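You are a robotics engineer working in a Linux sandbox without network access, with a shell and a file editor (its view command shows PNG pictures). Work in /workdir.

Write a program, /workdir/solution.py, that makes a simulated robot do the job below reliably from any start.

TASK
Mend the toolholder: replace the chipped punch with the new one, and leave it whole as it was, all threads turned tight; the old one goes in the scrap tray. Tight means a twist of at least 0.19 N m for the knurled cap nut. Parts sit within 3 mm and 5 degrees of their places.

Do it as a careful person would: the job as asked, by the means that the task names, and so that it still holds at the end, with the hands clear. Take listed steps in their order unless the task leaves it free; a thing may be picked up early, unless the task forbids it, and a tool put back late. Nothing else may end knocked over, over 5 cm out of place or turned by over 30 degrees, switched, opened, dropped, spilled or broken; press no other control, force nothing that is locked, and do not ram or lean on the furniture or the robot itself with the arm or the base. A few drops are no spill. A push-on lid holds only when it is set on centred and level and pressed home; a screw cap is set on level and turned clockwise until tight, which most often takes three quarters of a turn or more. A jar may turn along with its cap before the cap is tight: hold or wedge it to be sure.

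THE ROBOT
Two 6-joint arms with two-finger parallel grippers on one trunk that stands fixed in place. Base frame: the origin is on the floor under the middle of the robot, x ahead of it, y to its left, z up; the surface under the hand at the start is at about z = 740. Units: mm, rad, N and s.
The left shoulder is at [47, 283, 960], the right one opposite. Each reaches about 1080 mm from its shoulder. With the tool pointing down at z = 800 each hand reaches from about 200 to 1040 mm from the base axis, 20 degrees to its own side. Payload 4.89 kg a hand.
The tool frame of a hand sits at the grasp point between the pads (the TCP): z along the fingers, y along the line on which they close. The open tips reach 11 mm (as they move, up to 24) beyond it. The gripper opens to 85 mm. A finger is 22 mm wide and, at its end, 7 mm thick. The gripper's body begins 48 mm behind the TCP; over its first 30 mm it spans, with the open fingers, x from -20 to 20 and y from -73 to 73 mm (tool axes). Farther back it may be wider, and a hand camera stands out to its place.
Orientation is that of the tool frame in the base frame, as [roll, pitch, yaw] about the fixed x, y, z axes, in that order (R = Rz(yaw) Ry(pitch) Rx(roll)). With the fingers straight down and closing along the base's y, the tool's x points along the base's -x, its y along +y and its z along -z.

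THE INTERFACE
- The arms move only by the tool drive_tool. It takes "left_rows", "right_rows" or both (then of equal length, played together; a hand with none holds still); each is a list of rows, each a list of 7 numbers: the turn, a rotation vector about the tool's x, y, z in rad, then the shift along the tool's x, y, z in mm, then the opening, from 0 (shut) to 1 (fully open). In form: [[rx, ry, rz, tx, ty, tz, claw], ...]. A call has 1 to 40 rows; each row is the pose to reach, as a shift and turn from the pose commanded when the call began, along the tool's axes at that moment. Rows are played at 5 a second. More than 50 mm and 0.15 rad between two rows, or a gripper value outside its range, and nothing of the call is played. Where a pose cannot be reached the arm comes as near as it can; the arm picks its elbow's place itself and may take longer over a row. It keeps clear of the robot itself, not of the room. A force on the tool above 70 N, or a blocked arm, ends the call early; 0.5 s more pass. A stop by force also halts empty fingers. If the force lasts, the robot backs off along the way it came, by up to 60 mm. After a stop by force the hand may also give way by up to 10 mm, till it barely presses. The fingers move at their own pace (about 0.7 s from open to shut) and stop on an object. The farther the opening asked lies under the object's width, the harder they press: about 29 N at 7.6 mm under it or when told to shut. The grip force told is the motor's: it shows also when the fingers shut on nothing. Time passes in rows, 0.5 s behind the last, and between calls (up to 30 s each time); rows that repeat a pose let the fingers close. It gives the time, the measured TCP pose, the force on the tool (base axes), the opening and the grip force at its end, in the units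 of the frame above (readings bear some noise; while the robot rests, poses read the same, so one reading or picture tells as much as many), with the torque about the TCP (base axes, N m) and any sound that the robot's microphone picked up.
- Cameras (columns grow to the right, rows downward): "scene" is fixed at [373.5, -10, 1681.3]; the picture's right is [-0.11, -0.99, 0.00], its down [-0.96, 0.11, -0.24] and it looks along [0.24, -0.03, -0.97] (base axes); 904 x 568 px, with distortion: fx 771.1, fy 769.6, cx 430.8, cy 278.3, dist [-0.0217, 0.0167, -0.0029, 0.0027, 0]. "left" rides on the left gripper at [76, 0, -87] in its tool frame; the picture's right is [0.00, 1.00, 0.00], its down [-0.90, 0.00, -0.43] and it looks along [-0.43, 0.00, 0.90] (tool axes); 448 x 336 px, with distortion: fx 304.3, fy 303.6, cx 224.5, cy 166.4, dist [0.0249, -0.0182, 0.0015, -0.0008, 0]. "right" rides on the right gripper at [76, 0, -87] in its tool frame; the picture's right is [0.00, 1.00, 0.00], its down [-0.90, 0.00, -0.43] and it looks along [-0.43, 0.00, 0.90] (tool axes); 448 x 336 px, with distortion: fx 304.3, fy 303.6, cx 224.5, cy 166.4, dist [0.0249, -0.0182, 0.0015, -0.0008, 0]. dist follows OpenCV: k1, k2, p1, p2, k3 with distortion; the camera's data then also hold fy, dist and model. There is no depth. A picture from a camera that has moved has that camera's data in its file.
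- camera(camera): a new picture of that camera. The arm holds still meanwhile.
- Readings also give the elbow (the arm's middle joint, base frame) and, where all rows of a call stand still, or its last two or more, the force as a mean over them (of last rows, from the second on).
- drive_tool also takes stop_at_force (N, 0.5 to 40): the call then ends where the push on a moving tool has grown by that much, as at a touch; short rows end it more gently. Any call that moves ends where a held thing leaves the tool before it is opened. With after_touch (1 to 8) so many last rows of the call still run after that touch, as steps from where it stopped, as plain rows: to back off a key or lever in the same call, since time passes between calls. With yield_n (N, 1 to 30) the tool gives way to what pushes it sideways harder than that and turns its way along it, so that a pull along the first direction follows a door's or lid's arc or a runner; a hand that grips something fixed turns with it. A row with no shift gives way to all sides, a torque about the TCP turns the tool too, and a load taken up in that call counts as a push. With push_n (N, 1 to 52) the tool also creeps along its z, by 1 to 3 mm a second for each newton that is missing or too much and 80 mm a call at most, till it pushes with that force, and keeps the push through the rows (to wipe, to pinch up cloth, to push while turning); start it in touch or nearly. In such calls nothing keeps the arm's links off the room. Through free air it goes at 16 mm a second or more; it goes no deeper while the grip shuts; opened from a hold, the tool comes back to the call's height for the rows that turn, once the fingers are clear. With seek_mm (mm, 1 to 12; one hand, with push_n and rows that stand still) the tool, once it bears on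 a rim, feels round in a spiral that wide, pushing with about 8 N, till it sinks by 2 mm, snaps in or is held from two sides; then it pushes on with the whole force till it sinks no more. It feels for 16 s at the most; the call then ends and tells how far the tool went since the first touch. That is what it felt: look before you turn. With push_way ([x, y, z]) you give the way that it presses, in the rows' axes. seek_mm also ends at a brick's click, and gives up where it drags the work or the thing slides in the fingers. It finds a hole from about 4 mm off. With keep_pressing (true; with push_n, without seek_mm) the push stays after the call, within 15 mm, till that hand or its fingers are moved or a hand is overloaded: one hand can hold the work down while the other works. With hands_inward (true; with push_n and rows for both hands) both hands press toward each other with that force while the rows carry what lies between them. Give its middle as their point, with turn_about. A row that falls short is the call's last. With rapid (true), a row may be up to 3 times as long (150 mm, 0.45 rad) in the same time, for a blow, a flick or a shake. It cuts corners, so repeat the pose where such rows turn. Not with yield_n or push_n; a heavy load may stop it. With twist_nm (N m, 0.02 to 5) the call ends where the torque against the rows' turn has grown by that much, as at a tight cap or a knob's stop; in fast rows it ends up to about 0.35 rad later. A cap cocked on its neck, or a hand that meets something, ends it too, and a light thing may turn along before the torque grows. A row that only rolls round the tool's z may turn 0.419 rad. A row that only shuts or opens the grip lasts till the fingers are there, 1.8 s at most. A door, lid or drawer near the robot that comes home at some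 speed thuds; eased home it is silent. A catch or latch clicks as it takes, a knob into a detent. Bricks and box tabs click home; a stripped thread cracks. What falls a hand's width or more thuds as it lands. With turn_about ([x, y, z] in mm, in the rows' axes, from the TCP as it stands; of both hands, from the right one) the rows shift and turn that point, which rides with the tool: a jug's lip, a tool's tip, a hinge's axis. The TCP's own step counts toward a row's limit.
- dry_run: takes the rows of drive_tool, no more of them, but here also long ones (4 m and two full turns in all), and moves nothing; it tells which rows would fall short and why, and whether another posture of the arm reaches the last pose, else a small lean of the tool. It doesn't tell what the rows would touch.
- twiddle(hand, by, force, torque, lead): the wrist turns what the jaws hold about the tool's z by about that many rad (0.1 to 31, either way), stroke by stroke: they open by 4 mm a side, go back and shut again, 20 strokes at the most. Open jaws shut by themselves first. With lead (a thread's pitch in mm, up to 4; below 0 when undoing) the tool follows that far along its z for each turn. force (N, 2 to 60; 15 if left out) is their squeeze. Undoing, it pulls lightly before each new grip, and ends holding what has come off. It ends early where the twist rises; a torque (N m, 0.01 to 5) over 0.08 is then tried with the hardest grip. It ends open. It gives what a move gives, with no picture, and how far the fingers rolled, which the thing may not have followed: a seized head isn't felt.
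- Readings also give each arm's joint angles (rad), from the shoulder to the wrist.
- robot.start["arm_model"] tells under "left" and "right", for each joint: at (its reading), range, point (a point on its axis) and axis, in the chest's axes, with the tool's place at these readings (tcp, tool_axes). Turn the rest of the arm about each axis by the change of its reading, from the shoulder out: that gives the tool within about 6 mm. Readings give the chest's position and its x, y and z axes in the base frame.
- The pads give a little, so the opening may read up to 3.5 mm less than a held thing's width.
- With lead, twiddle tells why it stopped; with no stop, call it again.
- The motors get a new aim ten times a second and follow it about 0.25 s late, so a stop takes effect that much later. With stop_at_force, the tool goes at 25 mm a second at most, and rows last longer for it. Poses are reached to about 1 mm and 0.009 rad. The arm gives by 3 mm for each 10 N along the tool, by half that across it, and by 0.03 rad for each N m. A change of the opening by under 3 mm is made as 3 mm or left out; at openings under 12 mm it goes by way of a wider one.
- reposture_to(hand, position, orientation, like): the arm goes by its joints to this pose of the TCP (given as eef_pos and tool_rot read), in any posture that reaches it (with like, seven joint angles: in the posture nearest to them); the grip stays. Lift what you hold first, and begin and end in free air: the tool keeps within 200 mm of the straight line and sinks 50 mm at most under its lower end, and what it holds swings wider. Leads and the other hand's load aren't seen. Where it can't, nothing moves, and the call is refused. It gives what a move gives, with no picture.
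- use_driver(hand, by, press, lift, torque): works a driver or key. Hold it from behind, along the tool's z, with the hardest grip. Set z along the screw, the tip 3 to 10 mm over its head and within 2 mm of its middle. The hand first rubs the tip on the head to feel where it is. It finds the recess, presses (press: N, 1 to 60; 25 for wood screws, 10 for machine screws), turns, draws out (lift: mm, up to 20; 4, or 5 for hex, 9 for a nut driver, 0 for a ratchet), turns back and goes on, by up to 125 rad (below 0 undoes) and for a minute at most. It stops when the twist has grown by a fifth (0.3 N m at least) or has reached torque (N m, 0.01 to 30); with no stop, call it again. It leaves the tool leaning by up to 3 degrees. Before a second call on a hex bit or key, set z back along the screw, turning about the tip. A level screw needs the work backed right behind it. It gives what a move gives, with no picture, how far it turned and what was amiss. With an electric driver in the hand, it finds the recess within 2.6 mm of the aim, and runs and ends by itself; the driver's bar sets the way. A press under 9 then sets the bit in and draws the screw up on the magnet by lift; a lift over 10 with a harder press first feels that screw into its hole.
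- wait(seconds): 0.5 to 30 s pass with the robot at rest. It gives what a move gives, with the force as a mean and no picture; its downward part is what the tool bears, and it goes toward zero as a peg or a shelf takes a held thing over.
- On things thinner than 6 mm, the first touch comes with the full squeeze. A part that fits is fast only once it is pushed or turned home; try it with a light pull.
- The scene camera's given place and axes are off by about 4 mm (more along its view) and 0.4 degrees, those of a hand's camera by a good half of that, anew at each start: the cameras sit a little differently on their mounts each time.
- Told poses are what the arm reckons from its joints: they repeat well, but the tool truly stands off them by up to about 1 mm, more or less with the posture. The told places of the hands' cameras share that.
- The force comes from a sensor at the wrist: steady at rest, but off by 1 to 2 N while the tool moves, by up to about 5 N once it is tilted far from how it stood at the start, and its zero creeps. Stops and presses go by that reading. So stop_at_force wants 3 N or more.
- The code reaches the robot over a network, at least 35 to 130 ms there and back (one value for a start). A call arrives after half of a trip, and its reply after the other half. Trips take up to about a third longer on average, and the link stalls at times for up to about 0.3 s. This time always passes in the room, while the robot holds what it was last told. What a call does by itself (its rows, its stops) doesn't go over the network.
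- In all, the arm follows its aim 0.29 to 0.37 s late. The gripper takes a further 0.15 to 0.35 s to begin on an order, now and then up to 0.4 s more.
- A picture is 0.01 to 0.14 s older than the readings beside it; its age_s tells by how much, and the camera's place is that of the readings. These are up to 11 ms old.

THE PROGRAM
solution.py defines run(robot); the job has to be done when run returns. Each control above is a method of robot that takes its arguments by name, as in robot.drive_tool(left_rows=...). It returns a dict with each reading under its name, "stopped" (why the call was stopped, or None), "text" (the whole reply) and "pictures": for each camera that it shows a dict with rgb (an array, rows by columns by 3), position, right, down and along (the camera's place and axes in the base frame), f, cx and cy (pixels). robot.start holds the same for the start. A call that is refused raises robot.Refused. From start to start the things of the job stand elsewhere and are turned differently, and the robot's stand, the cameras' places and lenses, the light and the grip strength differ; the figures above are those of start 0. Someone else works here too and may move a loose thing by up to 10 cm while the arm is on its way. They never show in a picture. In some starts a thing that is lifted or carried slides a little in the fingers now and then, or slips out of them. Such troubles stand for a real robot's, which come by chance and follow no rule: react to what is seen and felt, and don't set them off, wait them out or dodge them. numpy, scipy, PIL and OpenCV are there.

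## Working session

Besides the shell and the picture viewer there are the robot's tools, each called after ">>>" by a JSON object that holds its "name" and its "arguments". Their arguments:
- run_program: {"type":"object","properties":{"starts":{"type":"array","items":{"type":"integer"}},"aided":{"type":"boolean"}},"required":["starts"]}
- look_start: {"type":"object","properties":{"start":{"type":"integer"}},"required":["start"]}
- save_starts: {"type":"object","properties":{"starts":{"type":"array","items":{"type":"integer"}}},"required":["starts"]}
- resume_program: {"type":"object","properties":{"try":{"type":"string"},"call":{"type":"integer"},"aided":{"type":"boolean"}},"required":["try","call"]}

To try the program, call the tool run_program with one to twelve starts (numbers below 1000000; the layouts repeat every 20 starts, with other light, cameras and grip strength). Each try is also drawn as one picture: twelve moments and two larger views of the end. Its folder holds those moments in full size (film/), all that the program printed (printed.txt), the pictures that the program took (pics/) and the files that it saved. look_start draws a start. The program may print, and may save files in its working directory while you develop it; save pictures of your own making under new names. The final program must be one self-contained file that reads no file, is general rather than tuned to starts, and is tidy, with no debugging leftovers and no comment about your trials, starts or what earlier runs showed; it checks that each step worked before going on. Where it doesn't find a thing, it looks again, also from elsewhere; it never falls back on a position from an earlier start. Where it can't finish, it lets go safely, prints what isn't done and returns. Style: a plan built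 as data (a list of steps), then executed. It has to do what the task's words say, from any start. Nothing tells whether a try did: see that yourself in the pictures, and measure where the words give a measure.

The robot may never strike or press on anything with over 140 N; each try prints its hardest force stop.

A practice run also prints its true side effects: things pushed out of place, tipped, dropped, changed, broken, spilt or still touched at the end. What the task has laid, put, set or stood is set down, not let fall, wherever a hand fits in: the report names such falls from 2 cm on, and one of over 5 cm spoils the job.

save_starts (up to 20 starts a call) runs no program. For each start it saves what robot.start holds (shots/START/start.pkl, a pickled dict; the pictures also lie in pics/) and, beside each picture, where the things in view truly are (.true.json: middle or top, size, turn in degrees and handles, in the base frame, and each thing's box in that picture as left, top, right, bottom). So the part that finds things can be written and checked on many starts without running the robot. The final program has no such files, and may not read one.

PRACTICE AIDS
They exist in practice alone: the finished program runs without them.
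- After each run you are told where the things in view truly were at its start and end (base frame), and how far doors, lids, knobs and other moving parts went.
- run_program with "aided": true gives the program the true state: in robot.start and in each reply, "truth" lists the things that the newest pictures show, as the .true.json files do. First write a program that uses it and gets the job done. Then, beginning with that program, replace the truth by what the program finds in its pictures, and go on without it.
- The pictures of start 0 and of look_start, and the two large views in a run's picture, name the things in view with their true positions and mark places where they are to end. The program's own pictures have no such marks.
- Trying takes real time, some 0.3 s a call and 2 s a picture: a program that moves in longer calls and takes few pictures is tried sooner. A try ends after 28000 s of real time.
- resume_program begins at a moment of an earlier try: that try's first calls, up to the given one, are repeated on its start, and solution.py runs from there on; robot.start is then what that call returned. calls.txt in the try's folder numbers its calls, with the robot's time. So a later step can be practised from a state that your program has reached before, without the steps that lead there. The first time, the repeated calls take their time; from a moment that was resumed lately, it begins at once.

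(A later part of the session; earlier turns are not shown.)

View /workdir/dev/z.png

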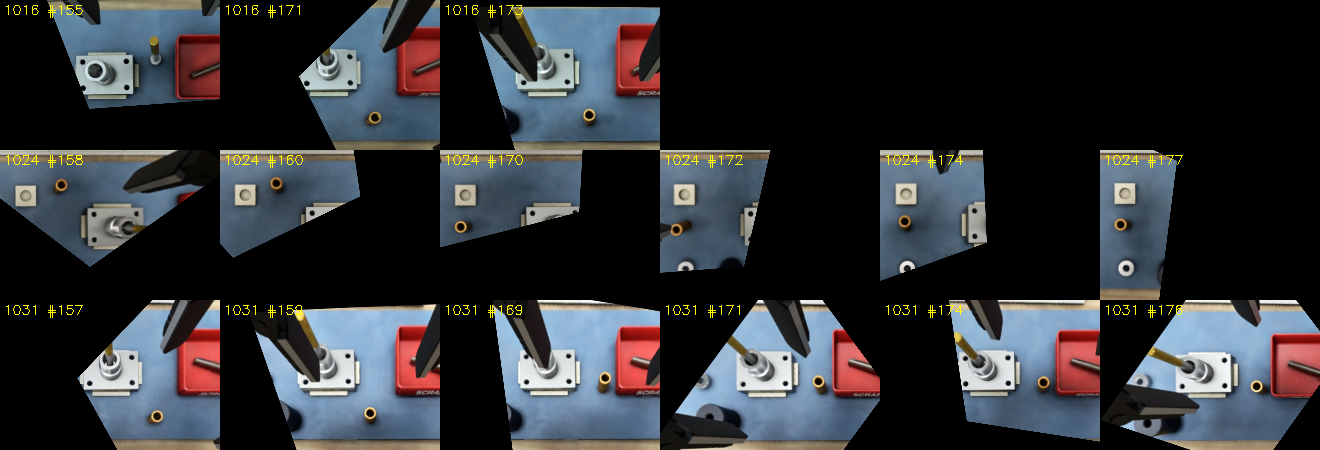

